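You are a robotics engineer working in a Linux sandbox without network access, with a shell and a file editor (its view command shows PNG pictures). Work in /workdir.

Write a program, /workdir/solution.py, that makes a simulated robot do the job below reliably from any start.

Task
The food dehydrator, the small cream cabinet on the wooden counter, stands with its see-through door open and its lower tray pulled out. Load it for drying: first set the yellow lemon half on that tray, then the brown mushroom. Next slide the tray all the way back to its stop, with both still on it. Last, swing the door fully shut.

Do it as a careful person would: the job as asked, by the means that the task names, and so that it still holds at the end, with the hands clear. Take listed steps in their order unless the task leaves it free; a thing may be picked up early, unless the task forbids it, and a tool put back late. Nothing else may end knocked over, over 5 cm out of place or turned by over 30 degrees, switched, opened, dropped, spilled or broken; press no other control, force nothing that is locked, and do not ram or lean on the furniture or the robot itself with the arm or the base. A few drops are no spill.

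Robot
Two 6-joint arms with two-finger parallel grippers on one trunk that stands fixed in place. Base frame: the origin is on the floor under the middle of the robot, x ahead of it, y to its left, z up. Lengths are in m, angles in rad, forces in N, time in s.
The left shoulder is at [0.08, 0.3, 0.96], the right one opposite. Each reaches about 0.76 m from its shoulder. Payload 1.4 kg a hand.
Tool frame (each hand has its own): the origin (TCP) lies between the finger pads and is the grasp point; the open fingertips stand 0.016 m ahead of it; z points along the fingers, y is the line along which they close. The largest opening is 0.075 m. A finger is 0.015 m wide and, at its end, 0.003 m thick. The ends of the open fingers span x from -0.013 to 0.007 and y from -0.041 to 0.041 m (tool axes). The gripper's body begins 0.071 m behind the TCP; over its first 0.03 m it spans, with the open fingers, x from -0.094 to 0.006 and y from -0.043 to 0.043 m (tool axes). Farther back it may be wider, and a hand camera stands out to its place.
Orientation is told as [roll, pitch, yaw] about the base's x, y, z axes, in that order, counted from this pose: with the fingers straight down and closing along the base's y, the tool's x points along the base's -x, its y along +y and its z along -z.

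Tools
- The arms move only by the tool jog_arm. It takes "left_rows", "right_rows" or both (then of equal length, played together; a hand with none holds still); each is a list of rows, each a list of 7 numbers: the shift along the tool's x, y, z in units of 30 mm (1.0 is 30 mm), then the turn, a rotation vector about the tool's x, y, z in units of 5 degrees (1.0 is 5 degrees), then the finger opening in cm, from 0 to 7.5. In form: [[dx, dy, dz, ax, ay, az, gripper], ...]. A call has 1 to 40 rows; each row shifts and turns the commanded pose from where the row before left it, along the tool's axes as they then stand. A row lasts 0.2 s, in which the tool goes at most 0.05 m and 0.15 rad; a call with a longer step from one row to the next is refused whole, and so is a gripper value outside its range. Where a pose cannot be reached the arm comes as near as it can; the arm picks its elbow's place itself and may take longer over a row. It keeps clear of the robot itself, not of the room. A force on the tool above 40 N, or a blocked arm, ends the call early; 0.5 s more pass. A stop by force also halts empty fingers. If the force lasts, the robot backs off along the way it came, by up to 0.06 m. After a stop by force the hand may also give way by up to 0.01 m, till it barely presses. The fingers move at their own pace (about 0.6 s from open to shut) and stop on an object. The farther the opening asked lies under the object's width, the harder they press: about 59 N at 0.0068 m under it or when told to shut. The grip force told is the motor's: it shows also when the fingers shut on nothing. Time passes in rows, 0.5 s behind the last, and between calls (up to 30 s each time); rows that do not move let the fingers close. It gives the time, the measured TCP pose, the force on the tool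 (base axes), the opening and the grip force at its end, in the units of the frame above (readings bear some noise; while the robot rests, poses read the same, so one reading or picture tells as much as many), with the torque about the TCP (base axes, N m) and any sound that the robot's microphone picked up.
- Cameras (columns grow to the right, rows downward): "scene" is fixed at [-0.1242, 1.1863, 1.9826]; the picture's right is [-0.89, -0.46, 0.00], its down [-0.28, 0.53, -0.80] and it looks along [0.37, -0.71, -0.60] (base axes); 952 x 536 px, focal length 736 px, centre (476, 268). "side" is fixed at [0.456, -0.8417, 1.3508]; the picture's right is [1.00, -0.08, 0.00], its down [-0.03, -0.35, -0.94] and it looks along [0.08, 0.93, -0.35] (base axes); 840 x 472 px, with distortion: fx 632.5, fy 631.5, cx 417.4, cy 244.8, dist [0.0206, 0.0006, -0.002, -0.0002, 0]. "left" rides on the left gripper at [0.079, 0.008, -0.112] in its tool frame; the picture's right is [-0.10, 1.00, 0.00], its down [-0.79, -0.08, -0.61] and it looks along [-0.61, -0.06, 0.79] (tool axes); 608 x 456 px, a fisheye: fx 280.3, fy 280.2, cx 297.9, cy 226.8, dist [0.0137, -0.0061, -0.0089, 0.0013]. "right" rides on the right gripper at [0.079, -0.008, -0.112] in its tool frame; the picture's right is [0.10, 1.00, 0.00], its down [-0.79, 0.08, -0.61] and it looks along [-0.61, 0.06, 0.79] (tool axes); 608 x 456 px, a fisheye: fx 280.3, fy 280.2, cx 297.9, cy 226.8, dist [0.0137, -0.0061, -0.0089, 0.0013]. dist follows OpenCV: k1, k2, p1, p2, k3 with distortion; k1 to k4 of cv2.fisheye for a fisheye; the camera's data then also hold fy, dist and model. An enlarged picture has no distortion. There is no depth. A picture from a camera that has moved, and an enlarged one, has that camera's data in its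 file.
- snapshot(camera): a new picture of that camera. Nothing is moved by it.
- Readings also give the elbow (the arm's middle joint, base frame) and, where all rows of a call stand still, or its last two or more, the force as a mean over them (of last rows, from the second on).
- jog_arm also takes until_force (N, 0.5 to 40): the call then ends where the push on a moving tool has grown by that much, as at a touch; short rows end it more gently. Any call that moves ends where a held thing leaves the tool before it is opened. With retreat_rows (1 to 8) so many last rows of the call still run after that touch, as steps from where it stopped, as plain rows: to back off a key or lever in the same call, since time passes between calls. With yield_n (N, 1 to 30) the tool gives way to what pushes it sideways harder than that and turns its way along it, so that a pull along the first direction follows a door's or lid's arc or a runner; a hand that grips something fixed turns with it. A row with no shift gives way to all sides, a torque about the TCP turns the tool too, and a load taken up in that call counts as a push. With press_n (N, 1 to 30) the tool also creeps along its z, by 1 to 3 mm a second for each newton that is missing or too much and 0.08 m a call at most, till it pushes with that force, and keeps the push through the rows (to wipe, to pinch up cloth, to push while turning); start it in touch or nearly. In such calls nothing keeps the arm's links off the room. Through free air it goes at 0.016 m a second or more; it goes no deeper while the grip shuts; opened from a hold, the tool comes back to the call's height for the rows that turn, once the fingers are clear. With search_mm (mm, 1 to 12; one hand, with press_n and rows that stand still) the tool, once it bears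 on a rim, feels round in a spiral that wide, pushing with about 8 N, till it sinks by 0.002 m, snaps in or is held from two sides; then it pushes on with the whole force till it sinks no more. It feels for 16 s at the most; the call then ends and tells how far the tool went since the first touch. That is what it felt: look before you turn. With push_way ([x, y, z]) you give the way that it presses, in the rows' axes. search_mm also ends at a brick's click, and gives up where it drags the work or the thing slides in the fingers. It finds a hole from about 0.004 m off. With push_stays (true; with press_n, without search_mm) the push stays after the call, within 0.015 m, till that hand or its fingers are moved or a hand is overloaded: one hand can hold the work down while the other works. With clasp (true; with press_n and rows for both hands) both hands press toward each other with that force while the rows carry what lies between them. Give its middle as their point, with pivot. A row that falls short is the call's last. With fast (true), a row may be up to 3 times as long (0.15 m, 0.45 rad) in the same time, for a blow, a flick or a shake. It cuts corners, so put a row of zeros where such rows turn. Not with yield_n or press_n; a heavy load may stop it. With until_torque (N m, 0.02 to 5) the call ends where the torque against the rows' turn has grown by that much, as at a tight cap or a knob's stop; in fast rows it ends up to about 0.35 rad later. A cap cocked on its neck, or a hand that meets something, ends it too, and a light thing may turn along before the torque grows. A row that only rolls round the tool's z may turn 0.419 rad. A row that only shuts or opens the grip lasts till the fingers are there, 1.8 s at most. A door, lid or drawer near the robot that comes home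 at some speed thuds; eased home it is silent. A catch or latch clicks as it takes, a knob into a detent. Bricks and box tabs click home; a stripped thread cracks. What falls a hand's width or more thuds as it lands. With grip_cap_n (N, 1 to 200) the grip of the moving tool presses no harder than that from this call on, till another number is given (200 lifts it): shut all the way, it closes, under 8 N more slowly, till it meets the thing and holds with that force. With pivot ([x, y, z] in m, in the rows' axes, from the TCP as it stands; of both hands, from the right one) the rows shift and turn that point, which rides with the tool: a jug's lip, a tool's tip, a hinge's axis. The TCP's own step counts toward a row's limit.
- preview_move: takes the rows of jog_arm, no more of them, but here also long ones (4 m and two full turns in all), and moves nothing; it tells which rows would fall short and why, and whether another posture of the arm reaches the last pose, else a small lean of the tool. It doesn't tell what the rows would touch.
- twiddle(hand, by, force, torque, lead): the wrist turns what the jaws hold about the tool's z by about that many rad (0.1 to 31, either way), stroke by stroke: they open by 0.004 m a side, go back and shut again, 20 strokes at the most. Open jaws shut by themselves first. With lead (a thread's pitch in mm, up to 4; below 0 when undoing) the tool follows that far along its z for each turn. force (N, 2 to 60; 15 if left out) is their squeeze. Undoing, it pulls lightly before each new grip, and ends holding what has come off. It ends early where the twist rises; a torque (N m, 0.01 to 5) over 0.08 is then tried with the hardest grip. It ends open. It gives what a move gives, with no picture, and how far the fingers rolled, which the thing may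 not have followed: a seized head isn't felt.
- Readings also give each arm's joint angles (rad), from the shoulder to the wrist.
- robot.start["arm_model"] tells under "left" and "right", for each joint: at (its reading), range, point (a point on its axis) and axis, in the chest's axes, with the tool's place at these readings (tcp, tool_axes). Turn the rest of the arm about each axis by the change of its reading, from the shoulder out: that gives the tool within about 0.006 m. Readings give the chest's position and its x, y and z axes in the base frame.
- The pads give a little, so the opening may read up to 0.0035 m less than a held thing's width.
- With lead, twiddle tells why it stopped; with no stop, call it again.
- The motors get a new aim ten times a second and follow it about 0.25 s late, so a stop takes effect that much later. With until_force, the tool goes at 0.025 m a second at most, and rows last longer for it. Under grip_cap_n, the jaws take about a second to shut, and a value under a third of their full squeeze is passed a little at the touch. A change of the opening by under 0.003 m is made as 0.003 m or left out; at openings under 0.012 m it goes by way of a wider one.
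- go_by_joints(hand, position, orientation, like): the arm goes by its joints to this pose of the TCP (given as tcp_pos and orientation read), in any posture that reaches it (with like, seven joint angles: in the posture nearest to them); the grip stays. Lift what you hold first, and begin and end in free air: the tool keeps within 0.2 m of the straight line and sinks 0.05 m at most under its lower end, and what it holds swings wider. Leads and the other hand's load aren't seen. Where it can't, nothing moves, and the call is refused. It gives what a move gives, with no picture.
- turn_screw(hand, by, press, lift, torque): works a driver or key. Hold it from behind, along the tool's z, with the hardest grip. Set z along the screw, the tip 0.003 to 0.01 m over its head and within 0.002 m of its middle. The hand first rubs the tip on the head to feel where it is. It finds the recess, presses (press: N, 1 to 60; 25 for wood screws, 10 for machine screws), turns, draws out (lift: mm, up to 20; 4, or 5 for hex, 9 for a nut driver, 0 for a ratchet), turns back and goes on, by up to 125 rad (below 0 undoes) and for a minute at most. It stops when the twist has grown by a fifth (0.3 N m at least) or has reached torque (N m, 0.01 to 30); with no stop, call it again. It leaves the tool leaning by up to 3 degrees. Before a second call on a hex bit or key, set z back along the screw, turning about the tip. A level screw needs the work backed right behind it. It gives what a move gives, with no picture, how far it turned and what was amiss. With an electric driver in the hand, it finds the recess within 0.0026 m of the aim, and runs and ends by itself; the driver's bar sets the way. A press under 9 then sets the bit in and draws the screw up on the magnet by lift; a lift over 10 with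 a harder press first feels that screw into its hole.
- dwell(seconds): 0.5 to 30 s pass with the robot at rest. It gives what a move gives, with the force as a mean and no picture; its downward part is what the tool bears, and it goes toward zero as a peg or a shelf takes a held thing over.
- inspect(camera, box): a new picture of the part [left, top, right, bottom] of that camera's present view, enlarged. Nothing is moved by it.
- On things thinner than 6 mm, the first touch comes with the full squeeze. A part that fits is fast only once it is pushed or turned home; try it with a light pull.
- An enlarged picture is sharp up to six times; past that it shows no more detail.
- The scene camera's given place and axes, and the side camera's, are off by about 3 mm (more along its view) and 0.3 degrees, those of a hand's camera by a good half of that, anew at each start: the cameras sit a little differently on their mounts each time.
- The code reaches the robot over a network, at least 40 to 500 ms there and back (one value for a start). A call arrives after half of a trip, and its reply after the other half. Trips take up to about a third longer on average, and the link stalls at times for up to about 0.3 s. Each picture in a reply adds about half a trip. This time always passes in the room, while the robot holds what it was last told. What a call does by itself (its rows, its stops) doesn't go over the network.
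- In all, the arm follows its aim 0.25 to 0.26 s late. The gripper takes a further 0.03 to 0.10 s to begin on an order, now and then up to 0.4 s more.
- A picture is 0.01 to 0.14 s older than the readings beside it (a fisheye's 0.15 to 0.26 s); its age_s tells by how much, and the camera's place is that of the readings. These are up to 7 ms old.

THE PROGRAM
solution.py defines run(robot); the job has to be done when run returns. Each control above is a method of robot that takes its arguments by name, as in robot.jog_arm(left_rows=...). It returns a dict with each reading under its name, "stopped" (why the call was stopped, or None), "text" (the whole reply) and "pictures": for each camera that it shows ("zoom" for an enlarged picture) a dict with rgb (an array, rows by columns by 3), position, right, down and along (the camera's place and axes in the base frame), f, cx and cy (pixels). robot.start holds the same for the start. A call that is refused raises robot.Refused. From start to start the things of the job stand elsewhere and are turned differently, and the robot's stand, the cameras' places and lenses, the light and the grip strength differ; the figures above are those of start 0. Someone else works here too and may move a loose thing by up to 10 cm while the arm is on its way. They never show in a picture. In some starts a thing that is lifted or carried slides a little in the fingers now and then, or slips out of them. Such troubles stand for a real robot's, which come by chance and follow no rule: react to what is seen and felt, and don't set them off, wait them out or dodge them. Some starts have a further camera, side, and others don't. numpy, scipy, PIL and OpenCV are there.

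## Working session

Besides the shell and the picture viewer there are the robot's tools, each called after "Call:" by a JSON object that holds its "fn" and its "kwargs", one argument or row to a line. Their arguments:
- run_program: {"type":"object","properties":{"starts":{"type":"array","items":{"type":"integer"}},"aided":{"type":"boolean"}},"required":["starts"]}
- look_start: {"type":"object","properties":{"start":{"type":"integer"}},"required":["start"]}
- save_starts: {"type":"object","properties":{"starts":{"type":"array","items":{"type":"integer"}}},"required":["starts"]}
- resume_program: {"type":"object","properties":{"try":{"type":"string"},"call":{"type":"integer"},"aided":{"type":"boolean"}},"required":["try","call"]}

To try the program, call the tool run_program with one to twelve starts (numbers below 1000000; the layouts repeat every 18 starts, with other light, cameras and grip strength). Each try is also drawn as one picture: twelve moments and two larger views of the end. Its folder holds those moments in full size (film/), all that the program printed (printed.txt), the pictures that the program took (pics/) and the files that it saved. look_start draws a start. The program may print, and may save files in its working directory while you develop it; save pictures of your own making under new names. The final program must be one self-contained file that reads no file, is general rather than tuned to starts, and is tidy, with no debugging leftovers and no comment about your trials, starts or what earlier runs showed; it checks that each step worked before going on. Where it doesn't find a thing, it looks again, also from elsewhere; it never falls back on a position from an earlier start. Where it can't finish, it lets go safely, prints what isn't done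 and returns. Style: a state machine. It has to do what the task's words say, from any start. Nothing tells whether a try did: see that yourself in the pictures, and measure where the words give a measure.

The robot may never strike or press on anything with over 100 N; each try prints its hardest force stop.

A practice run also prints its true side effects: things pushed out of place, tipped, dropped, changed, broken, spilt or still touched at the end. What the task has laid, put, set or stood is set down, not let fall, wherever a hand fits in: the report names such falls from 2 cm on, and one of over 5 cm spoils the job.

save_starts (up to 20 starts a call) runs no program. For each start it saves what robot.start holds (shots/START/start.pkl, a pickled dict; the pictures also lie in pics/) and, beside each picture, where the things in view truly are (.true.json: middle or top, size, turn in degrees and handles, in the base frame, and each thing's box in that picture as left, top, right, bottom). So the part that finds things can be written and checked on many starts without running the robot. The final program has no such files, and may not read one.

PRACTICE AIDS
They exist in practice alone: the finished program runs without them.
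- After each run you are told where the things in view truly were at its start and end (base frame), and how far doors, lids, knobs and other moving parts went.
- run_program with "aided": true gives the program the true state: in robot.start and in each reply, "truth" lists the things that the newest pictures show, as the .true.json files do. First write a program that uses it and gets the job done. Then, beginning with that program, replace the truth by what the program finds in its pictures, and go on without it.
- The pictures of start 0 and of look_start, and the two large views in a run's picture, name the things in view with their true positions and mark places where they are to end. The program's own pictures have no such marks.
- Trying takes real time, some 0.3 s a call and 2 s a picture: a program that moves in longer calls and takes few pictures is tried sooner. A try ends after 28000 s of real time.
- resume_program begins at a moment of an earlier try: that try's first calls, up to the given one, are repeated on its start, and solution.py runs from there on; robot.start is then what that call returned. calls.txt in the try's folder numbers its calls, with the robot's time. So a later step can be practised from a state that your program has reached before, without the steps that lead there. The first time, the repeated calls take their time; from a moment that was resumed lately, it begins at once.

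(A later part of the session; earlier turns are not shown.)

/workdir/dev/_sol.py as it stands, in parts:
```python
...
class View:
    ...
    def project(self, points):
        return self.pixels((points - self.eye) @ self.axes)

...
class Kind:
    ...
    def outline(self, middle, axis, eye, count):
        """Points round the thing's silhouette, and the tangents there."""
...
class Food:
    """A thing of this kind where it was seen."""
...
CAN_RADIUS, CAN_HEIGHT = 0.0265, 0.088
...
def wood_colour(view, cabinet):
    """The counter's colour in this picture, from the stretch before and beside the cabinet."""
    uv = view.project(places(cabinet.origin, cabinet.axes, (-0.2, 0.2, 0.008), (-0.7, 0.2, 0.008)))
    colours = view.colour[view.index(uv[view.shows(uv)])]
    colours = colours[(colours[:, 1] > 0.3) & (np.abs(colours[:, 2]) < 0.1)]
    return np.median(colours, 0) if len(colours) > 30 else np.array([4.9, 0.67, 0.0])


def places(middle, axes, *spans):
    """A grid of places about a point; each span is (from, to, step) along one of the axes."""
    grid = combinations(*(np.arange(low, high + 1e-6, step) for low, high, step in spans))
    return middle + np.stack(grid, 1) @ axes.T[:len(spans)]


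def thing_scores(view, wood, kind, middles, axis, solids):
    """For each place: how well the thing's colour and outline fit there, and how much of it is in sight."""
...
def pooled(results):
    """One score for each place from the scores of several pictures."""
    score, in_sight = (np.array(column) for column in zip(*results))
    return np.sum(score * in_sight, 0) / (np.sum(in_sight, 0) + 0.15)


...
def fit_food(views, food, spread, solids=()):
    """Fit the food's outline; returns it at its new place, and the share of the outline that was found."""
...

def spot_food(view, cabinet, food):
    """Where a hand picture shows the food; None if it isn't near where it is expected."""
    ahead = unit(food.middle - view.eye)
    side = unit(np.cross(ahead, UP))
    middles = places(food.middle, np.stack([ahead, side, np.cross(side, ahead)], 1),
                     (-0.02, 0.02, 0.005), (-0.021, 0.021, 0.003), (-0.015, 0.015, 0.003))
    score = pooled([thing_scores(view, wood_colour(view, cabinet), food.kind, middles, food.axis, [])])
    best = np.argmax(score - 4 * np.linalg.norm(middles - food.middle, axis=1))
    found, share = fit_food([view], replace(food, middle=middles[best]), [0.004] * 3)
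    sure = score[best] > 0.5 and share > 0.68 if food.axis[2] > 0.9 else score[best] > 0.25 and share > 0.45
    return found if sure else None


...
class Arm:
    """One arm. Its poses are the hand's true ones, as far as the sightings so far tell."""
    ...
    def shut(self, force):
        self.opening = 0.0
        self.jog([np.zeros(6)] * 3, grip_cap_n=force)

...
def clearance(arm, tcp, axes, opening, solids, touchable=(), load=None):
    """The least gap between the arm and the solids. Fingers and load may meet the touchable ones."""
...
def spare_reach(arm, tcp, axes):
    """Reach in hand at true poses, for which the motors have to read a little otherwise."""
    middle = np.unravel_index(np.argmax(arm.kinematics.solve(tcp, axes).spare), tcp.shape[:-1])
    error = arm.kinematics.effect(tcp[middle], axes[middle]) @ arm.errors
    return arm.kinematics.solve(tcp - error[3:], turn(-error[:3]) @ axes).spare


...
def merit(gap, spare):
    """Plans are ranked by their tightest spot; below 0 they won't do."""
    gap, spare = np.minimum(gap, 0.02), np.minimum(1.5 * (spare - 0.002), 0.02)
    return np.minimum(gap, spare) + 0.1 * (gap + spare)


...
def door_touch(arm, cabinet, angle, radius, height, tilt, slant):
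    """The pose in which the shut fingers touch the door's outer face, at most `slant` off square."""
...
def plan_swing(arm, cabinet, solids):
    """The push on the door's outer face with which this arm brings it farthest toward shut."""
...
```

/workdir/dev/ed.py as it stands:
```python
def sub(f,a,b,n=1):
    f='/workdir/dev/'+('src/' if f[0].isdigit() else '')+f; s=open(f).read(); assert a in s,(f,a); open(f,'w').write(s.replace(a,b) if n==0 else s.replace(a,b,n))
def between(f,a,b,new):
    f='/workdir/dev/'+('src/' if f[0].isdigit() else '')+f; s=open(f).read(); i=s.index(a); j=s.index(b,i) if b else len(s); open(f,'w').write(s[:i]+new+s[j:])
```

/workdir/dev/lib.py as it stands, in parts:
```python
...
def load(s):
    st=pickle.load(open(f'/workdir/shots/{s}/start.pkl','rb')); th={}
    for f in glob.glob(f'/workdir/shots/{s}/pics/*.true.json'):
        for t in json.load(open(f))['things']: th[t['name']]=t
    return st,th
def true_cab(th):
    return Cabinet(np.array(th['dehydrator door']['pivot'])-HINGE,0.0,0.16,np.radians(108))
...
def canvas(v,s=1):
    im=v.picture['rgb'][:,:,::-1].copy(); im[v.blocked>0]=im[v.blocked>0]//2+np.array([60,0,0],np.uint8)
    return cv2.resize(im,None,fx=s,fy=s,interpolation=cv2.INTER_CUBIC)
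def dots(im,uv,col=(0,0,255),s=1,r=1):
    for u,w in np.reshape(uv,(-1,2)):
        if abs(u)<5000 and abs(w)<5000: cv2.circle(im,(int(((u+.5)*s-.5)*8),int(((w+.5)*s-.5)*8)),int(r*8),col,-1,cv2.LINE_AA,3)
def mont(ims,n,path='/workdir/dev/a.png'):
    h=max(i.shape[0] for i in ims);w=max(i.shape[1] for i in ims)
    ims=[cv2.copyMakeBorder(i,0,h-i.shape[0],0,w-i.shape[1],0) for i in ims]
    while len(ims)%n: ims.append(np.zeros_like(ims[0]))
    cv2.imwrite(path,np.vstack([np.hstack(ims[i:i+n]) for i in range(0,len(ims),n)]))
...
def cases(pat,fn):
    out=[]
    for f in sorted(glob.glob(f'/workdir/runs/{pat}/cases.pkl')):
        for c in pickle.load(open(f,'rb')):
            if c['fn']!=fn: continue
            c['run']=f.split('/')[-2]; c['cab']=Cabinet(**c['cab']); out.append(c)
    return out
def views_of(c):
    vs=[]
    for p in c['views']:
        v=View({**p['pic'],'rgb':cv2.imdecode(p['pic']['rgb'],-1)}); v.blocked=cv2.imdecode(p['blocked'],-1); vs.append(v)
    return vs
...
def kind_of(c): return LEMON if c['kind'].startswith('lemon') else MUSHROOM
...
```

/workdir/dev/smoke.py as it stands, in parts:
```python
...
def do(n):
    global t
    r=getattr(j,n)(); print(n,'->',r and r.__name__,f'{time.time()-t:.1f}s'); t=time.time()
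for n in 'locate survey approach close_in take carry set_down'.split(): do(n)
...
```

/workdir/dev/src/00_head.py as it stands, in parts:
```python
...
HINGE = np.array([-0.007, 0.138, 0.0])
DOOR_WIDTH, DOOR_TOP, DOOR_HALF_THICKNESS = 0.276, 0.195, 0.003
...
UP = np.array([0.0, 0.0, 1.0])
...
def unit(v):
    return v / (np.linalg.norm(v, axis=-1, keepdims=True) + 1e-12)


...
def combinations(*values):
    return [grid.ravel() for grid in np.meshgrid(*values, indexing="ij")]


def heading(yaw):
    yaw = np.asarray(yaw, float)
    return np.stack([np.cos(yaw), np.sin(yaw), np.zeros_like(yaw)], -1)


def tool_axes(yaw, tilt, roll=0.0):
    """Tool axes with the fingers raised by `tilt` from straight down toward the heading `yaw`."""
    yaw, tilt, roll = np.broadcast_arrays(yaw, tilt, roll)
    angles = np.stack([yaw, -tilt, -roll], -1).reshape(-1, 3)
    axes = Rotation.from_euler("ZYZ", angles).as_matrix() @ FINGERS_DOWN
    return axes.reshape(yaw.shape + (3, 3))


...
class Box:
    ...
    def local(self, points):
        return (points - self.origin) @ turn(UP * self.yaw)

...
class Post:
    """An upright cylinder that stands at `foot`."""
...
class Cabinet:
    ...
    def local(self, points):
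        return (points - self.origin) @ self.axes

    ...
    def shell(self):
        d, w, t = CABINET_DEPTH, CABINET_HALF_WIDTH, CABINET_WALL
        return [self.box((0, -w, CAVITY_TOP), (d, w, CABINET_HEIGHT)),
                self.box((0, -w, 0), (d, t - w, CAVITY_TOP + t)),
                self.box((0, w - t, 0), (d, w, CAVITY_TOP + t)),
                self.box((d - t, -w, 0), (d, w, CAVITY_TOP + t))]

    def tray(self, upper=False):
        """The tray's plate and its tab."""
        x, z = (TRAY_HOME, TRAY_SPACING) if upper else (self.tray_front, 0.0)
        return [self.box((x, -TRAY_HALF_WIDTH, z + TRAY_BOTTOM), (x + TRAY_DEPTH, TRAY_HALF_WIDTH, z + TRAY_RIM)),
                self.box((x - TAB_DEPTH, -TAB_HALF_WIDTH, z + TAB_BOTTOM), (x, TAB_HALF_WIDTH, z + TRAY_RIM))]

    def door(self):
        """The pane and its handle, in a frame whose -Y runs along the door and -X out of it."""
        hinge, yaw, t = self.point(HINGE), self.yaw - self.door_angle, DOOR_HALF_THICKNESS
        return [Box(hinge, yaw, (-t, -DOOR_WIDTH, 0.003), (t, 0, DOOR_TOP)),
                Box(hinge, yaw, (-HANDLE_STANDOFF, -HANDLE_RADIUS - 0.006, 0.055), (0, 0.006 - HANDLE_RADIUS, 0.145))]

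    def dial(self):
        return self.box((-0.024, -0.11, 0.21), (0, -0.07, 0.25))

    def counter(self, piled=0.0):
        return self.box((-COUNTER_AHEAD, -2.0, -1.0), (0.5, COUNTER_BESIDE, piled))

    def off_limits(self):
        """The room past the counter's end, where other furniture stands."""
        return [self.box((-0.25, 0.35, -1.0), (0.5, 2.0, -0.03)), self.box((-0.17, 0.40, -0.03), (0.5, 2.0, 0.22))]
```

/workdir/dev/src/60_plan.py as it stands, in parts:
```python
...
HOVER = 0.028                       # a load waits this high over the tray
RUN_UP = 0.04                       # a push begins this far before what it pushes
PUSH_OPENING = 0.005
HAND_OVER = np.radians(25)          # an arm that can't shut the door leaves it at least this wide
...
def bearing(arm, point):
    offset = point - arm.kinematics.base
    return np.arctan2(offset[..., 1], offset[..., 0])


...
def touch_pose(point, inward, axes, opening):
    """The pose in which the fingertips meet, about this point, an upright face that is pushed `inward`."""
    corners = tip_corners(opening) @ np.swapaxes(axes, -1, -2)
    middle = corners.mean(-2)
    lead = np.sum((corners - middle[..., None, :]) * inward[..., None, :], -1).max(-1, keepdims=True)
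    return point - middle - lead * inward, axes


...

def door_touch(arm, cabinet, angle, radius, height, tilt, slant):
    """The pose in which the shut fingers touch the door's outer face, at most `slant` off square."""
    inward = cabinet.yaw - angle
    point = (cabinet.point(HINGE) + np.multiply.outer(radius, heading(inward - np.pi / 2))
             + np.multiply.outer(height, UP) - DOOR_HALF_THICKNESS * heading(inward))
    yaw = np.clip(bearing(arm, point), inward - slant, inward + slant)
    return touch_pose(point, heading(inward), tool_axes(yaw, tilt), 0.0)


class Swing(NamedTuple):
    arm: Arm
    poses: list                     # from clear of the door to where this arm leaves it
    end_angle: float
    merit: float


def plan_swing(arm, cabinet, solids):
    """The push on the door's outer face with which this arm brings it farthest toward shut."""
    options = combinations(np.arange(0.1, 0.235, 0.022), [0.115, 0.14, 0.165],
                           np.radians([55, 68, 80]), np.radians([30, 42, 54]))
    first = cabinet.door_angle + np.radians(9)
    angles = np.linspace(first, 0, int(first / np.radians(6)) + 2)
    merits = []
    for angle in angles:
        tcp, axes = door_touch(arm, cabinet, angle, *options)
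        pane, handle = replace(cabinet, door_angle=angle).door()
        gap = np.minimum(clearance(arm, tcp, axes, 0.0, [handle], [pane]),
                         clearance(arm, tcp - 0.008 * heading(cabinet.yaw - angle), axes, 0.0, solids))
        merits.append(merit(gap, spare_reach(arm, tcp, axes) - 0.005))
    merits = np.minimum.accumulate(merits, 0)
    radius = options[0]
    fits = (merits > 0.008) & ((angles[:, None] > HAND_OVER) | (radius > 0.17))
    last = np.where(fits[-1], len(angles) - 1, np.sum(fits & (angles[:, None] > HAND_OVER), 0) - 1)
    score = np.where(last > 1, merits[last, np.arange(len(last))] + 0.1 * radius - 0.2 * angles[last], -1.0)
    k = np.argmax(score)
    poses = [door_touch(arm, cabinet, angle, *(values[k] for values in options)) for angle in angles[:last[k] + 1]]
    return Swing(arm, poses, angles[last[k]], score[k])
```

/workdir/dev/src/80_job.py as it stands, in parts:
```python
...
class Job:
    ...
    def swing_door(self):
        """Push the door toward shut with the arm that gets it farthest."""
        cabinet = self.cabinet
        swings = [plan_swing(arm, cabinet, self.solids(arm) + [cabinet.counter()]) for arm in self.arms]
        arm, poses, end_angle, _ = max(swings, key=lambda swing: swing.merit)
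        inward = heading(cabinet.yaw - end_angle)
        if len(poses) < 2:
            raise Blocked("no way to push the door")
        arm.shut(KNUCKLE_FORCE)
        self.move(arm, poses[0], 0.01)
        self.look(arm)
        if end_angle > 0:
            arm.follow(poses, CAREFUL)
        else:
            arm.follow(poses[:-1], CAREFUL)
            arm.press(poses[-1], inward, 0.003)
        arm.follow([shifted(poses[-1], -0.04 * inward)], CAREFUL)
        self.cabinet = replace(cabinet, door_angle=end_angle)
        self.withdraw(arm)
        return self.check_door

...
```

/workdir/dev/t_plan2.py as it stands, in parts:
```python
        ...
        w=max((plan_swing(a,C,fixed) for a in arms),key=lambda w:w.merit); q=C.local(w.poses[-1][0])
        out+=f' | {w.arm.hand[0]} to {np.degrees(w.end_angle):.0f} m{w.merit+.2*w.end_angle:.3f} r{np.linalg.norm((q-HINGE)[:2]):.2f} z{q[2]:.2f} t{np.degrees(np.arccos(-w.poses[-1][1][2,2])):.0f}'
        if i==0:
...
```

```bash
cd /workdir/dev; cat > t_spot3.py <<'E'
from lib import *
C=[c for c in cases(sys.argv[1],'spot_food')]
ims=[]
for c in [C[int(i)] for i in sys.argv[2].split(',')]:
    v=views_of(c)[0]; food=Food(kind_of(c),c['middle'],c['axis']); cab=c['cab']
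    ahead = unit(food.middle - v.eye); side = unit(np.cross(ahead, UP))
    middles = places(food.middle, np.stack([ahead, side, np.cross(side, ahead)], 1),(-0.02, 0.02, 0.005), (-0.021, 0.021, 0.003), (-0.015, 0.015, 0.003))
    wood=wood_colour(v,cab); score = pooled([thing_scores(v, wood, food.kind, middles, food.axis, [])])
    best = np.argmax(score - 4 * np.linalg.norm(middles - food.middle, axis=1))
    found, share = fit_food([v], replace(food, middle=middles[best]), [0.004] * 3)
    print(c['n'],'wood',wood,'score %.2f share %.2f'%(score[best],share),(cab.local(found.middle)*1000).round())
    im=canvas(v); dots(im,v.project(food.kind.outline(food.middle,food.axis,v.eye,40)[0]),(255,0,0)); dots(im,v.project(food.kind.outline(found.middle,food.axis,v.eye,40)[0])); ims.append(im)
mont(ims,2)
E
python3 t_spot3.py 022_start109 1,2,4,6; grep "spot_food" ../runs/022_start109/dev.txt | cut -c1-90 | tail -22
```

```text
18 wood [ 4.9463  0.6524 -0.0104] score 0.73 share 0.70 [-111. -242.   15.]
23 wood [4.8546 0.5773 0.0217] score 0.12 share 0.15 [-113. -245.   16.]
37 wood [5.0366 0.6124 0.0041] score 0.68 share 0.63 [-109. -246.   18.]
50 wood [4.9478 0.5709 0.0151] score 0.10 share 0.11 [-114. -250.   20.]
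    spot_food #84 lemon half [-110.1 -242.2   15.8] tilt 0 [-3.3  0.6 -1.6] 
    spot_food #89 lemon half None  
    spot_food #98 lemon half [-110.1 -243.    19.4] tilt 0 [-3.3 -0.3  2.1] 
    spot_food #103 lemon half None  
    spot_food #111 lemon half [-109.7 -242.1   16.4] tilt 0 [-3.   0.4 -1. ] 
    spot_food #116 lemon half None  
    spot_food #125 lemon half [-110.3 -241.8   15.8] tilt 0 [-3.5  0.9 -1.7] 
    spot_food #130 lemon half None  
    spot_food #138 lemon half [-110.  -242.7   19.5] tilt 0 [-3.2 -0.2  2.3] 
    spot_food #143 lemon half None  
    spot_food #151 lemon half [-109.8 -242.1   15.8] tilt 0 [-3.2  0.4 -1.6] 
    spot_food #156 lemon half None  
    spot_food #164 lemon half [-109.5 -242.2   15.9] tilt 0 [-2.7  0.3 -1.4] 
    spot_food #169 lemon half None  
    spot_food #178 lemon half [-109.7 -243.4   18.8] tilt 0 [-3.2 -1.1  1.9] 
    spot_food #183 lemon half None  
    spot_food #191 lemon half [-109.7 -243.1   19.8] tilt 0 [-3.1 -0.8  2.7] 
    spot_food #196 lemon half None  
    spot_food #204 lemon half [-108.5 -244.    18.1] tilt 0 [-1.8 -1.6  0.9] 
    spot_food #209 lemon half [-107.8 -247.2   18.1] tilt 0 [ 0.7 -3.2 -0. ] 
    spot_food #212 lemon half [-121.4 -240.3   51.5] tilt 1 [-0.7  1.6  2.9] 
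    spot_food #214 lemon half [-85.8  10.6  81.8] tilt 8 [-0.6  1.  -1.6] 
```

View /workdir/dev/a.png

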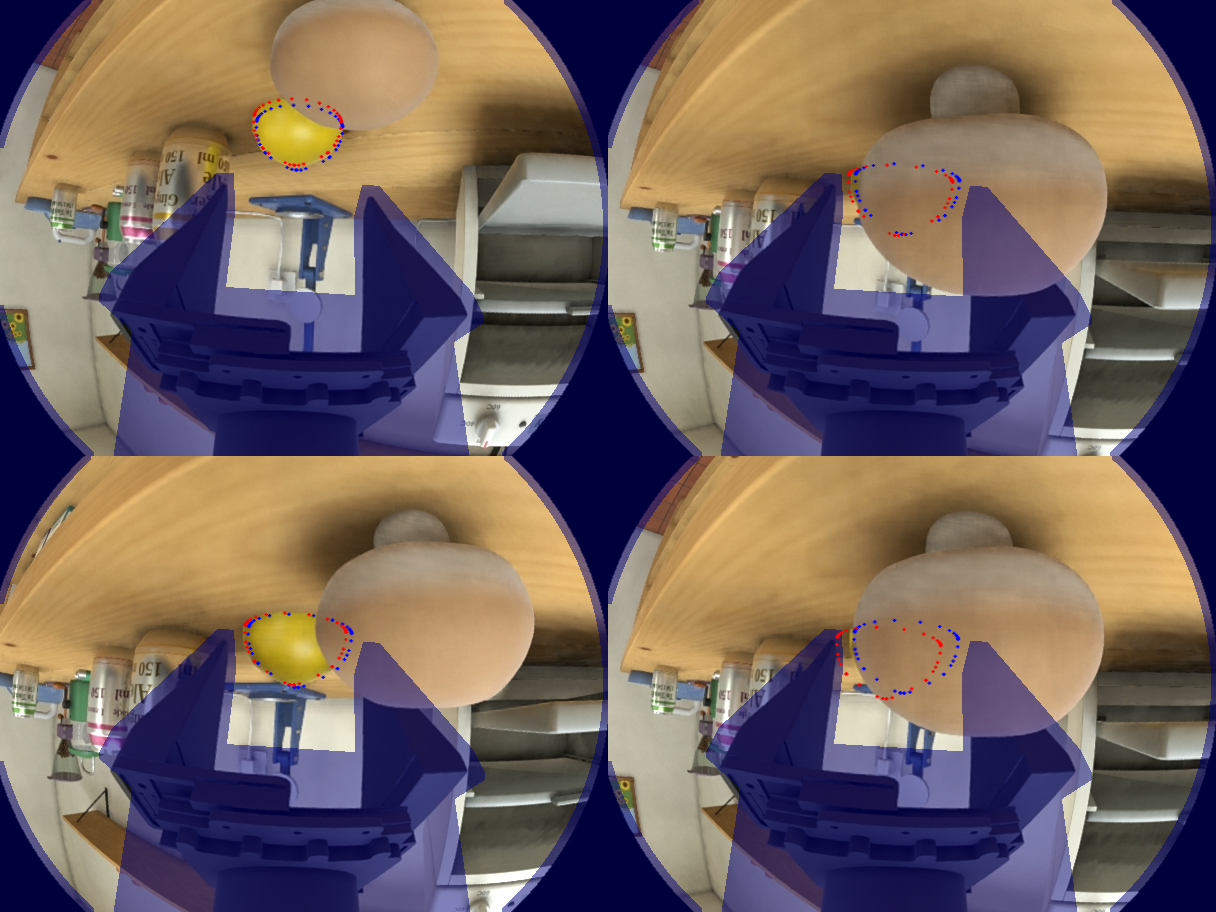

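```bash
cd /workdir/dev; cat src/20_view.py
```

```text
# ------------------------------------------------------------------ pictures

FIXED_CAMERAS = ("scene", "side")
EDGE_DIRECTIONS = 8


class View:
    """One picture with its camera.

    `colour` holds brightness, warmth and redness as logarithms, so that shade changes only the
    first; `blocked` marks the pixels that show the robot itself.
    """

    def __init__(self, picture):
        self.picture = picture
        self.eye = np.array(picture["position"], float)
        self.axes = np.stack([picture["right"], picture["down"], picture["along"]], 1).astype(float)
        self.focal = np.array([picture["f"], picture.get("fy", picture["f"])], float)
        self.centre = np.array([picture["cx"], picture["cy"]], float) - 0.5
        self.model = picture.get("model")
        self.height, self.width = picture["rgb"].shape[:2]
        self.blocked = np.zeros((self.height, self.width), np.uint8)
        light = np.log(cv2.GaussianBlur(picture["rgb"].astype(np.float32), (0, 0), 0.9) + 8.0)
        red, green, blue = cv2.split(light)
        self.colour = cv2.merge([(red + green + blue) / 3, red - blue, red - green - (red - blue) / 3])
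        weighted = self.colour * np.float32([1.0, 1.0, 3.0])
        self.slope = [cv2.Sobel(weighted, cv2.CV_32F, dx, 1 - dx, ksize=3, scale=1 / 8) for dx in (1, 0)]
        self.maps = {}
        if self.model == "fisheye":
            v, u = np.mgrid[:self.height, :self.width]
            self.blocked[np.hypot(u - self.centre[0], v - self.centre[1]) > 1.1 * self.focal[0]] = 1

    def pixels(self, local):
        """Pixel positions of points given in the camera's own axes."""
        x, y, z = local[..., 0], local[..., 1], local[..., 2]
        k = self.picture.get("dist")
        if self.model == "fisheye":
            r = np.hypot(x, y) + 1e-12
            t = np.arctan2(r, z)
            q = np.minimum(t * t, 2.0)
            scale = t * (1 + q * (k[0] + q * (k[1] + q * (k[2] + q * k[3])))) / r
            a, b = x * scale, y * scale
        else:
            z = np.maximum(z, 1e-3)
            a, b = x / z, y / z
            if self.model == "radial":
                q = np.minimum(a * a + b * b, 2.0)
                scale = 1 + q * (k[0] + q * (k[1] + q * k[4]))
                a, b = (a * scale + 2 * k[2] * a * b + k[3] * (q + 2 * a * a),
                        b * scale + 2 * k[3] * a * b + k[2] * (q + 2 * b * b))
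        return np.stack([a, b], -1) * self.focal + self.centre

    def project(self, points):
        return self.pixels((points - self.eye) @ self.axes)

    def size_of(self, length, point):
        """How many pixels a length takes up at this point."""
        offset = point - self.eye
        depth = np.linalg.norm(offset, axis=-1) if self.model == "fisheye" else offset @ self.axes[:, 2]
        return self.focal[0] * length / np.maximum(depth, 1e-3)

    def index(self, uv):
        u = np.clip(np.rint(uv[..., 0]), 0, self.width - 1).astype(int)
        v = np.clip(np.rint(uv[..., 1]), 0, self.height - 1).astype(int)
        return v, u

    def shows(self, uv):
        inside = (uv[..., 0] > 2) & (uv[..., 0] < self.width - 3) & (uv[..., 1] > 2) & (uv[..., 1] < self.height - 3)
        return inside & (self.blocked[self.index(uv)] == 0)

    def block(self, centres, radii, margin):
        """Mark what the balls cover in the picture."""
        for centre, radius in zip(centres, radii):
            if (centre - self.eye) @ self.axes[:, 2] > radius:
                u, v = np.clip(self.project(centre), -1e4, 1e4)
                cv2.circle(self.blocked, (int(u), int(v)), int(self.size_of(radius + margin, centre)), 1, -1)

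    def contrast(self, uv, normal):
        """The change of colour per pixel across an edge with this normal."""
        if uv.size == 0:
            return np.zeros(uv.shape[:-1])
        dx, dy = (cv2.remap(slope, uv.astype(np.float32), None, cv2.INTER_LINEAR) for slope in self.slope)
        return np.linalg.norm(dx * normal[..., :1] + dy * normal[..., 1:], axis=-1)

    def edge_maps(self, reach):
        """For each direction, how surely an edge runs that way within about `reach` pixels."""
        if reach not in self.maps:
            if 0 not in self.maps:
                self.maps[0] = [self.thin_edges(k * np.pi / EDGE_DIRECTIONS) for k in range(EDGE_DIRECTIONS)]
            disc = cv2.getStructuringElement(cv2.MORPH_ELLIPSE, (2 * int(reach / 2 + 0.5) + 1,) * 2)
            self.maps[reach] = np.stack([cv2.GaussianBlur(cv2.dilate(m, disc), (0, 0), reach / 2)
                                         for m in self.maps[0]])
        return self.maps[reach]

    def thin_edges(self, angle):
        c, s = float(np.cos(angle)), float(np.sin(angle))
        across = np.linalg.norm(self.slope[0] * c + self.slope[1] * s, axis=-1)
        along = np.linalg.norm(self.slope[1] * c - self.slope[0] * s, axis=-1)
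        strength = np.maximum(across - 1.5 * along - 0.004, 0)
        return (strength / (strength + 0.025) * (1 - self.blocked)).astype(np.float32)

    def edge_score(self, uv, normal, reach):
        direction = np.rint(np.arctan2(normal[..., 1], normal[..., 0]) * EDGE_DIRECTIONS / np.pi)
        return self.edge_maps(reach)[(direction.astype(int) % EDGE_DIRECTIONS, *self.index(uv))]

    def nearest_edges(self, uv, normal, reach):
        """Along each normal: the offset (pixels) of the likeliest edge, and how clear it is."""
        steps = np.arange(-np.ceil(reach) - 1, np.ceil(reach) + 1.1, 0.5)
        line = uv[:, None] + steps[:, None] * normal[:, None]
        profile = self.contrast(line, normal[:, None])
        before, here, after = profile[:, :-2], profile[:, 1:-1], profile[:, 2:]
        clear = np.where((here >= before) & (here > after), here / (here + 0.04), 0) * self.shows(line[:, 1:-1])
        best = np.argmax(clear * np.exp(-0.5 * (steps[1:-1] / reach) ** 2), 1)
        pick = np.arange(len(uv)), best
        bend = np.minimum(before[pick] - 2 * here[pick] + after[pick], -1e-9)
        return steps[1:-1][best] + 0.25 * np.clip((before[pick] - after[pick]) / bend, -1, 1), clear[pick]


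def image_normals(view, points, tangents):
    uv = view.project(points)
    way = unit(view.project(points + 1e-3 * tangents) - uv)
    return uv, np.stack([way[..., 1], -way[..., 0]], -1)


def moved(picture, twist, position):
    """The same picture, with its camera turned by the matrix `twist` and put at `position`."""
    return {**picture, "position": position, **{name: twist @ picture[name] for name in ("right", "down", "along")}}


def hand_view(picture, tcp, axes, opening):
    """A hand camera's picture, with the gripper marked."""
    view = View(picture)
    g = opening / 2
    finger = np.array([[0.008, g - 0.001, 0.017], [-0.014, g - 0.001, 0.017], [0.008, g + 0.005, 0.017],
                       [0.008, g + 0.028, -0.057], [0.008, g - 0.001, -0.07], [0.008, g + 0.028, -0.068],
                       [-0.05, g - 0.001, -0.05], [-0.085, g + 0.012, -0.06]])
    body = np.array([[x, y, z] for x in (-0.094, 0.008) for y in (-0.052, 0.052) for z in (-0.06, -0.2)])
    for corners in (finger, finger * [1, -1, 1], body):
        uv = view.project(tcp + corners @ axes.T)
        cv2.fillConvexPoly(view.blocked, cv2.convexHull(np.rint(uv).astype(np.int32)), 1)
    view.blocked = cv2.dilate(view.blocked, np.ones((7, 7), np.uint8))
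    return view
```

```bash
cd /workdir/dev; cat > t_swing.py <<'E'
from lib import *
class R: pass
def report(T,arms,cans,tag):
    fixed=T.shell()+T.tray(True)+[T.dial(),T.counter()]+T.off_limits()+cans
    C=replace(T,tray_out=0); out=tag; t=time.time()
    for i in range(4):
        W=[plan_swing(a,C,fixed) for a in arms]; w=max(W,key=lambda w:w.merit)
        if len(w.poses)<2: out+=' | NONE'; break
        q=C.local(w.poses[-1][0])
        out+=f' | {w.arm.hand[0]} to {np.degrees(w.end_angle):.0f} m{w.merit+.2*w.end_angle:.3f} r{np.linalg.norm((q-HINGE)[:2]):.2f} z{q[2]:.2f} t{np.degrees(np.arccos(-w.poses[-1][1][2,2])):.0f}'
        C=replace(C,door_angle=w.end_angle)
        if w.end_angle==0: break
    print(out,f'{time.time()-t:.1f}s')
for s in map(int,sys.argv[1].split(',')):
    st,th=load(s); T=true_cab(th); r=R(); r.start=st; rd=dict(st); arms=[Arm(r,h,rd) for h in('right','left')]
    cans=[Post(np.array(th[n]['centre'][:2]+[.9]),CAN_RADIUS,CAN_HEIGHT) for n in th if ' can' in n]
    for d in eval(sys.argv[2]):
        report(replace(T,origin=T.origin+np.array(d)/1000),arms,cans,f'{s} {(T.origin*1000).round()[:2]} {d}')
E
python3 t_swing.py 5 "[(0,0,0),(-4,0,0),(4,0,0),(0,4,0),(0,-4,0),(0,0,4),(0,0,-4)]"; python3 t_swing.py 0,1,2,3,4,6,7,8,9,10,11,12,13,14,15,16,17 "[(0,0,0)]"; python3 - <<'E'
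import sys; sys.path.insert(0,'/workdir/dev')
from lib import *
c=cases('022_start113','find_door'); print([ (x['cab'].origin,x['cab'].yaw) for x in c[:3]])
E
```

```text
5 [720. 130.] (0, 0, 0) | NONE 0.7s
5 [720. 130.] (-4, 0, 0) | NONE 0.7s
5 [720. 130.] (4, 0, 0) | NONE 0.7s
5 [720. 130.] (0, 4, 0) | NONE 0.7s
5 [720. 130.] (0, -4, 0) | l to 29 m0.021 r0.13 z0.16 t80 | l to 0 m0.045 r0.21 z0.16 t80 0.9s
5 [720. 130.] (0, 0, 4) | NONE 0.6s
5 [720. 130.] (0, 0, -4) | NONE 0.7s
0 [720.  30.] (0, 0, 0) | l to 0 m0.037 r0.18 z0.16 t80 0.7s
1 [770. -20.] (0, 0, 0) | l to 29 m0.039 r0.23 z0.16 t80 | r to 0 m0.040 r0.24 z0.16 t80 0.8s
2 [720.  30.] (0, 0, 0) | l to 0 m0.037 r0.18 z0.16 t80 0.5s
3 [720. -20.] (0, 0, 0) | l to 29 m0.045 r0.21 z0.17 t68 | r to 0 m0.044 r0.24 z0.17 t68 0.7s
4 [720.  30.] (0, 0, 0) | l to 0 m0.037 r0.18 z0.16 t80 0.5s
6 [670.  30.] (0, 0, 0) | l to 0 m0.043 r0.18 z0.17 t68 0.5s
7 [720. -70.] (0, 0, 0) | l to 29 m0.040 r0.23 z0.16 t80 | r to 0 m0.045 r0.21 z0.17 t68 0.7s
8 [720. -20.] (0, 0, 0) | l to 29 m0.045 r0.21 z0.17 t68 | r to 0 m0.044 r0.24 z0.17 t68 0.7s
9 [670.  80.] (0, 0, 0) | l to 0 m0.045 r0.20 z0.17 t68 0.5s
10 [670.  30.] (0, 0, 0) | l to 0 m0.043 r0.18 z0.17 t68 0.6s
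11 [670. -20.] (0, 0, 0) | l to 0 m0.039 r0.22 z0.16 t80 0.6s
12 [720.  30.] (0, 0, 0) | l to 0 m0.037 r0.18 z0.16 t80 0.6s
13 [670.  80.] (0, 0, 0) | l to 0 m0.045 r0.20 z0.17 t68 0.6s
14 [720.  30.] (0, 0, 0) | l to 0 m0.037 r0.18 z0.16 t80 0.6s
15 [720.  30.] (0, 0, 0) | l to 0 m0.037 r0.18 z0.16 t80 0.6s
16 [770. -20.] (0, 0, 0) | l to 29 m0.039 r0.23 z0.16 t80 | r to 0 m0.040 r0.24 z0.16 t80 0.8s
17 [720. -20.] (0, 0, 0) | l to 29 m0.045 r0.21 z0.17 t68 | r to 0 m0.044 r0.24 z0.17 t68 0.9s
[(array([0.7194, 0.1288, 0.8998]), np.float64(0.00367524061828129)), (array([0.7181, 0.1302, 0.8996]), np.float64(0.0016390968577154937)), (array([0.7181, 0.1302, 0.8996]), np.float64(0.0016390968577154937))]
```

```bash
cd /workdir/dev; cat > t_swing2.py <<'E'
from lib import *
class R: pass
st,th=load(5); T=replace(true_cab(th),tray_out=0); r=R(); r.start=st; rd=dict(st); arm=Arm(r,'left',rd); cabinet=T
options = combinations(np.arange(0.1, 0.235, 0.022), [0.115, 0.14, 0.165], np.radians([55, 68, 80]), np.radians([30, 42, 54]))
for angle in np.radians([117,111,105]):
    tcp, axes = door_touch(arm, cabinet, angle, *options)
    pane, handle = replace(cabinet, door_angle=angle).door()
    g=[clearance(arm, tcp, axes, 0.0, [handle]),clearance(arm, tcp, axes, 0.0, [],[pane])]+[clearance(arm, tcp - 0.008 * heading(cabinet.yaw - angle), axes, 0.0, s) for s in (T.shell(),T.off_limits(),[T.counter()])]+[spare_reach(arm,tcp,axes)]
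    g=np.array(g); m=merit(g[:5].min(0),g[5]-.005)
    print(np.degrees(angle),'handle pane shell off counter spare')
    for k in np.argsort(-m)[:5]: print('  ',(g[:,k]*1000).round(),[round(float(o[k]),3) for o in options], (m[k]*1000).round())
E
python3 t_swing2.py; cd ..; python3 -c "
import cv2
a=cv2.imread('shots/5/pics/000_scene.png'); cv2.imwrite('dev/a.png',a)"; ls shots/5/pics
```

```text
117.0 handle pane shell off counter spare
   [ 35.  21. 125.   9. 138.   8.] [0.122, 0.165, 1.396, 0.942] 3.0
   [ 39.  18. 104.  -1. 115.  15.] [0.1, 0.14, 1.396, 0.942] 1.0
   [ 26.  21. 147.  -3. 146.   9.] [0.144, 0.165, 1.396, 0.942] -3.0
   [ 45.  21. 104.   6. 131.   4.] [0.1, 0.165, 1.396, 0.942] -4.0
   [ 37.  15. 104. -11. 101.  25.] [0.1, 0.115, 1.396, 0.942] -10.0
111.0 handle pane shell off counter spare
   [ 45.  21. 104.  31. 119.  41.] [0.1, 0.165, 1.396, 0.942] 24.0
   [ 35.  21. 126.  39. 125.  38.] [0.122, 0.165, 1.396, 0.942] 24.0
   [ 26.  21. 148.  36. 130.  34.] [0.144, 0.165, 1.396, 0.942] 24.0
   [ 22.  29. 213.  46. 159.  48.] [0.21, 0.165, 1.187, 0.942] 24.0
   [ 26.  20. 191.  44. 158.  41.] [0.188, 0.165, 1.187, 0.942] 24.0
105.00000000000001 handle pane shell off counter spare
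   [ 60.  39. 104.  25. 119.  24.] [0.1, 0.165, 1.396, 0.733] 24.0
   [ 45.  21. 105.  59. 108.  59.] [0.1, 0.165, 1.396, 0.942] 24.0
   [ 50.  36. 104.  20. 100.  30.] [0.1, 0.14, 1.396, 0.733] 24.0
   [ 44.  39. 126.  31. 122.  28.] [0.122, 0.165, 1.396, 0.733] 24.0
   [ 35.  21. 126.  70. 111.  55.] [0.122, 0.165, 1.396, 0.942] 24.0
000_left.json
000_left.png
000_left.true.json
000_right.json
000_right.png
000_right.true.json
000_scene.json
000_scene.png
000_scene.true.json
000_side.json
000_side.png
000_side.true.json
```

View /workdir/dev/a.png

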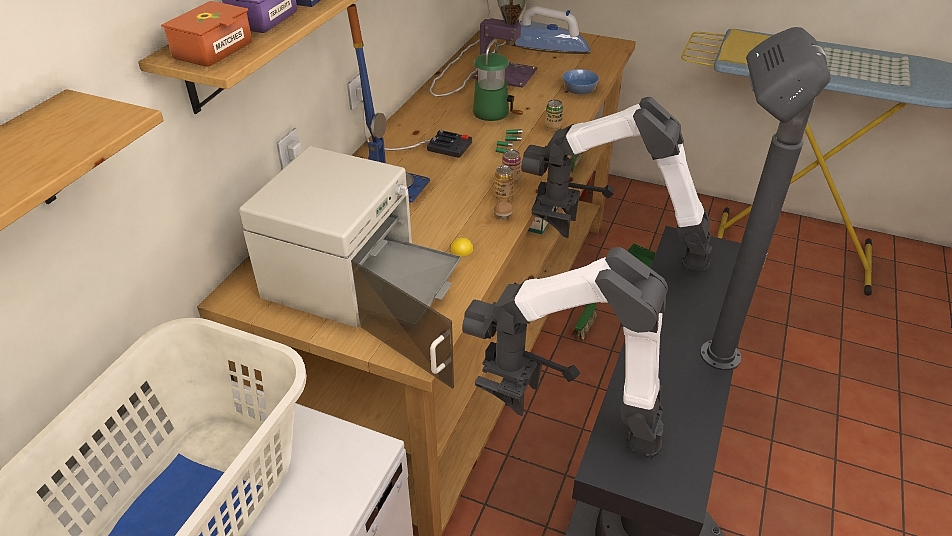

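```bash
cd /workdir/dev; python3 - <<'E'
from ed import *
between('60_plan.py','def door_touch','class Swing','''def door_touch(arm, cabinet, angle, short, radius, height, tilt, slant):
    """The pose in which the shut fingers stand `short` of the door's outer face, at most `slant` off square."""
    inward = cabinet.yaw - angle
    point = (cabinet.point(HINGE) + np.multiply.outer(radius, heading(inward - np.pi / 2))
             + np.multiply.outer(height, UP) - (DOOR_HALF_THICKNESS + short) * heading(inward))
    yaw = np.clip(bearing(arm, point), inward - slant, inward + slant)
    return touch_pose(point, heading(inward), tool_axes(yaw, tilt), 0.0)


''')
between('60_plan.py','def plan_swing',None,'''def plan_swing(arm, cabinet, solids):
    """The push on the door's outer face with which this arm brings it farthest toward shut."""
    options = combinations(np.arange(0.1, 0.235, 0.022), [0.115, 0.14, 0.165],
                           np.radians([55, 68, 80]), np.radians([30, 42, 54]))
    count = int(cabinet.door_angle / np.radians(6)) + 2
    angles = np.array([cabinet.door_angle, *np.linspace(cabinet.door_angle, 0, count)])
    stations = list(zip(angles, [DOOR_RUN_UP] + [0.0] * count))
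    merits = []
    for angle, short in stations:
        tcp, axes = door_touch(arm, cabinet, angle, short, *options)
        pane, handle = replace(cabinet, door_angle=angle).door()
        gap = np.minimum(clearance(arm, tcp, axes, 0.0, [handle], [pane]),
                         clearance(arm, tcp - 0.008 * heading(cabinet.yaw - angle), axes, 0.0, solids))
        merits.append(merit(gap, spare_reach(arm, tcp, axes) - 0.005))
    merits = np.minimum.accumulate(merits, 0)
    radius = options[0]
    fits = (merits > 0.008) & ((angles[:, None] > HAND_OVER) | (radius > 0.17))
    last = np.where(fits[-1], len(angles) - 1, np.sum(fits & (angles[:, None] > HAND_OVER), 0) - 1)
    score = np.where(last > 1, merits[last, np.arange(len(last))] + 0.1 * radius - 0.2 * angles[last], -1.0)
    k = np.argmax(score)
    poses = [door_touch(arm, cabinet, *station, *(values[k] for values in options)) for station in stations]
    return Swing(arm, poses[:last[k] + 1], angles[last[k]], score[k])
''')
sub('60_plan.py','RUN_UP = 0.04                       # a push begins this far before what it pushes','RUN_UP, DOOR_RUN_UP = 0.04, 0.027   # a push begins this far before the tray, or the door')
sub('80_job.py','if len(poses) < 2:','if len(poses) < 3:')
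E
python3 t_swing.py 5 "[(0,0,0),(-8,0,0),(8,0,0),(0,8,0),(0,20,0),(0,40,0),(0,0,4),(50,0,0),(-50,0,0)]"; python3 t_swing.py 0,1,3,6,7,9,11 "[(0,0,0),(5,5,0),(-5,-5,0)]"
```

```text
5 [720. 130.] (0, 0, 0) | l to 0 m0.039 r0.23 z0.16 t80 0.7s
5 [720. 130.] (-8, 0, 0) | l to 0 m0.043 r0.18 z0.17 t68 0.6s
5 [720. 130.] (8, 0, 0) | l to 0 m0.039 r0.23 z0.16 t80 0.6s
5 [720. 130.] (0, 8, 0) | l to 0 m0.039 r0.23 z0.16 t80 0.6s
5 [720. 130.] (0, 20, 0) | l to 0 m0.043 r0.18 z0.17 t68 0.6s
5 [720. 130.] (0, 40, 0) | l to 0 m0.037 r0.21 z0.16 t80 0.7s
5 [720. 130.] (0, 0, 4) | l to 0 m0.039 r0.23 z0.16 t80 0.6s
5 [720. 130.] (50, 0, 0) | l to 0 m0.030 r0.18 z0.16 t80 0.7s
5 [720. 130.] (-50, 0, 0) | l to 0 m0.045 r0.21 z0.17 t68 0.8s
0 [720.  30.] (0, 0, 0) | l to 0 m0.040 r0.18 z0.16 t80 0.7s
0 [720.  30.] (5, 5, 0) | l to 0 m0.040 r0.18 z0.16 t80 0.7s
0 [720.  30.] (-5, -5, 0) | l to 0 m0.040 r0.18 z0.16 t80 0.7s
1 [770. -20.] (0, 0, 0) | l to 28 m0.041 r0.17 z0.16 t80 | r to 0 m0.040 r0.24 z0.16 t80 0.8s
1 [770. -20.] (5, 5, 0) | l to 28 m0.041 r0.17 z0.16 t80 | r to 0 m0.039 r0.24 z0.16 t80 0.8s
1 [770. -20.] (-5, -5, 0) | l to 28 m0.041 r0.17 z0.16 t80 | r to 0 m0.040 r0.24 z0.16 t80 0.8s
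3 [720. -20.] (0, 0, 0) | l to 28 m0.045 r0.21 z0.17 t68 | r to 0 m0.044 r0.24 z0.17 t68 0.8s
3 [720. -20.] (5, 5, 0) | l to 28 m0.045 r0.21 z0.17 t68 | r to 0 m0.044 r0.24 z0.17 t68 0.7s
3 [720. -20.] (-5, -5, 0) | l to 28 m0.045 r0.21 z0.17 t68 | r to 0 m0.045 r0.22 z0.17 t68 0.9s
6 [670.  30.] (0, 0, 0) | l to 0 m0.043 r0.18 z0.17 t68 0.6s
6 [670.  30.] (5, 5, 0) | l to 0 m0.040 r0.18 z0.17 t68 0.7s
6 [670.  30.] (-5, -5, 0) | l to 0 m0.043 r0.18 z0.17 t68 0.6s
7 [720. -70.] (0, 0, 0) | l to 28 m0.041 r0.17 z0.16 t80 | r to 0 m0.045 r0.21 z0.17 t68 0.8s
7 [720. -70.] (5, 5, 0) | l to 28 m0.041 r0.17 z0.16 t80 | r to 0 m0.045 r0.22 z0.17 t68 0.8s
7 [720. -70.] (-5, -5, 0) | l to 28 m0.041 r0.17 z0.16 t80 | r to 0 m0.045 r0.21 z0.17 t68 0.8s
9 [670.  80.] (0, 0, 0) | l to 0 m0.045 r0.20 z0.17 t68 0.6s
9 [670.  80.] (5, 5, 0) | l to 0 m0.045 r0.20 z0.17 t68 0.6s
9 [670.  80.] (-5, -5, 0) | l to 0 m0.045 r0.20 z0.17 t68 0.6s
11 [670. -20.] (0, 0, 0) | l to 0 m0.040 r0.18 z0.16 t80 0.5s
11 [670. -20.] (5, 5, 0) | l to 0 m0.040 r0.18 z0.16 t80 0.6s
11 [670. -20.] (-5, -5, 0) | l to 0 m0.040 r0.18 z0.16 t80 0.6s
```

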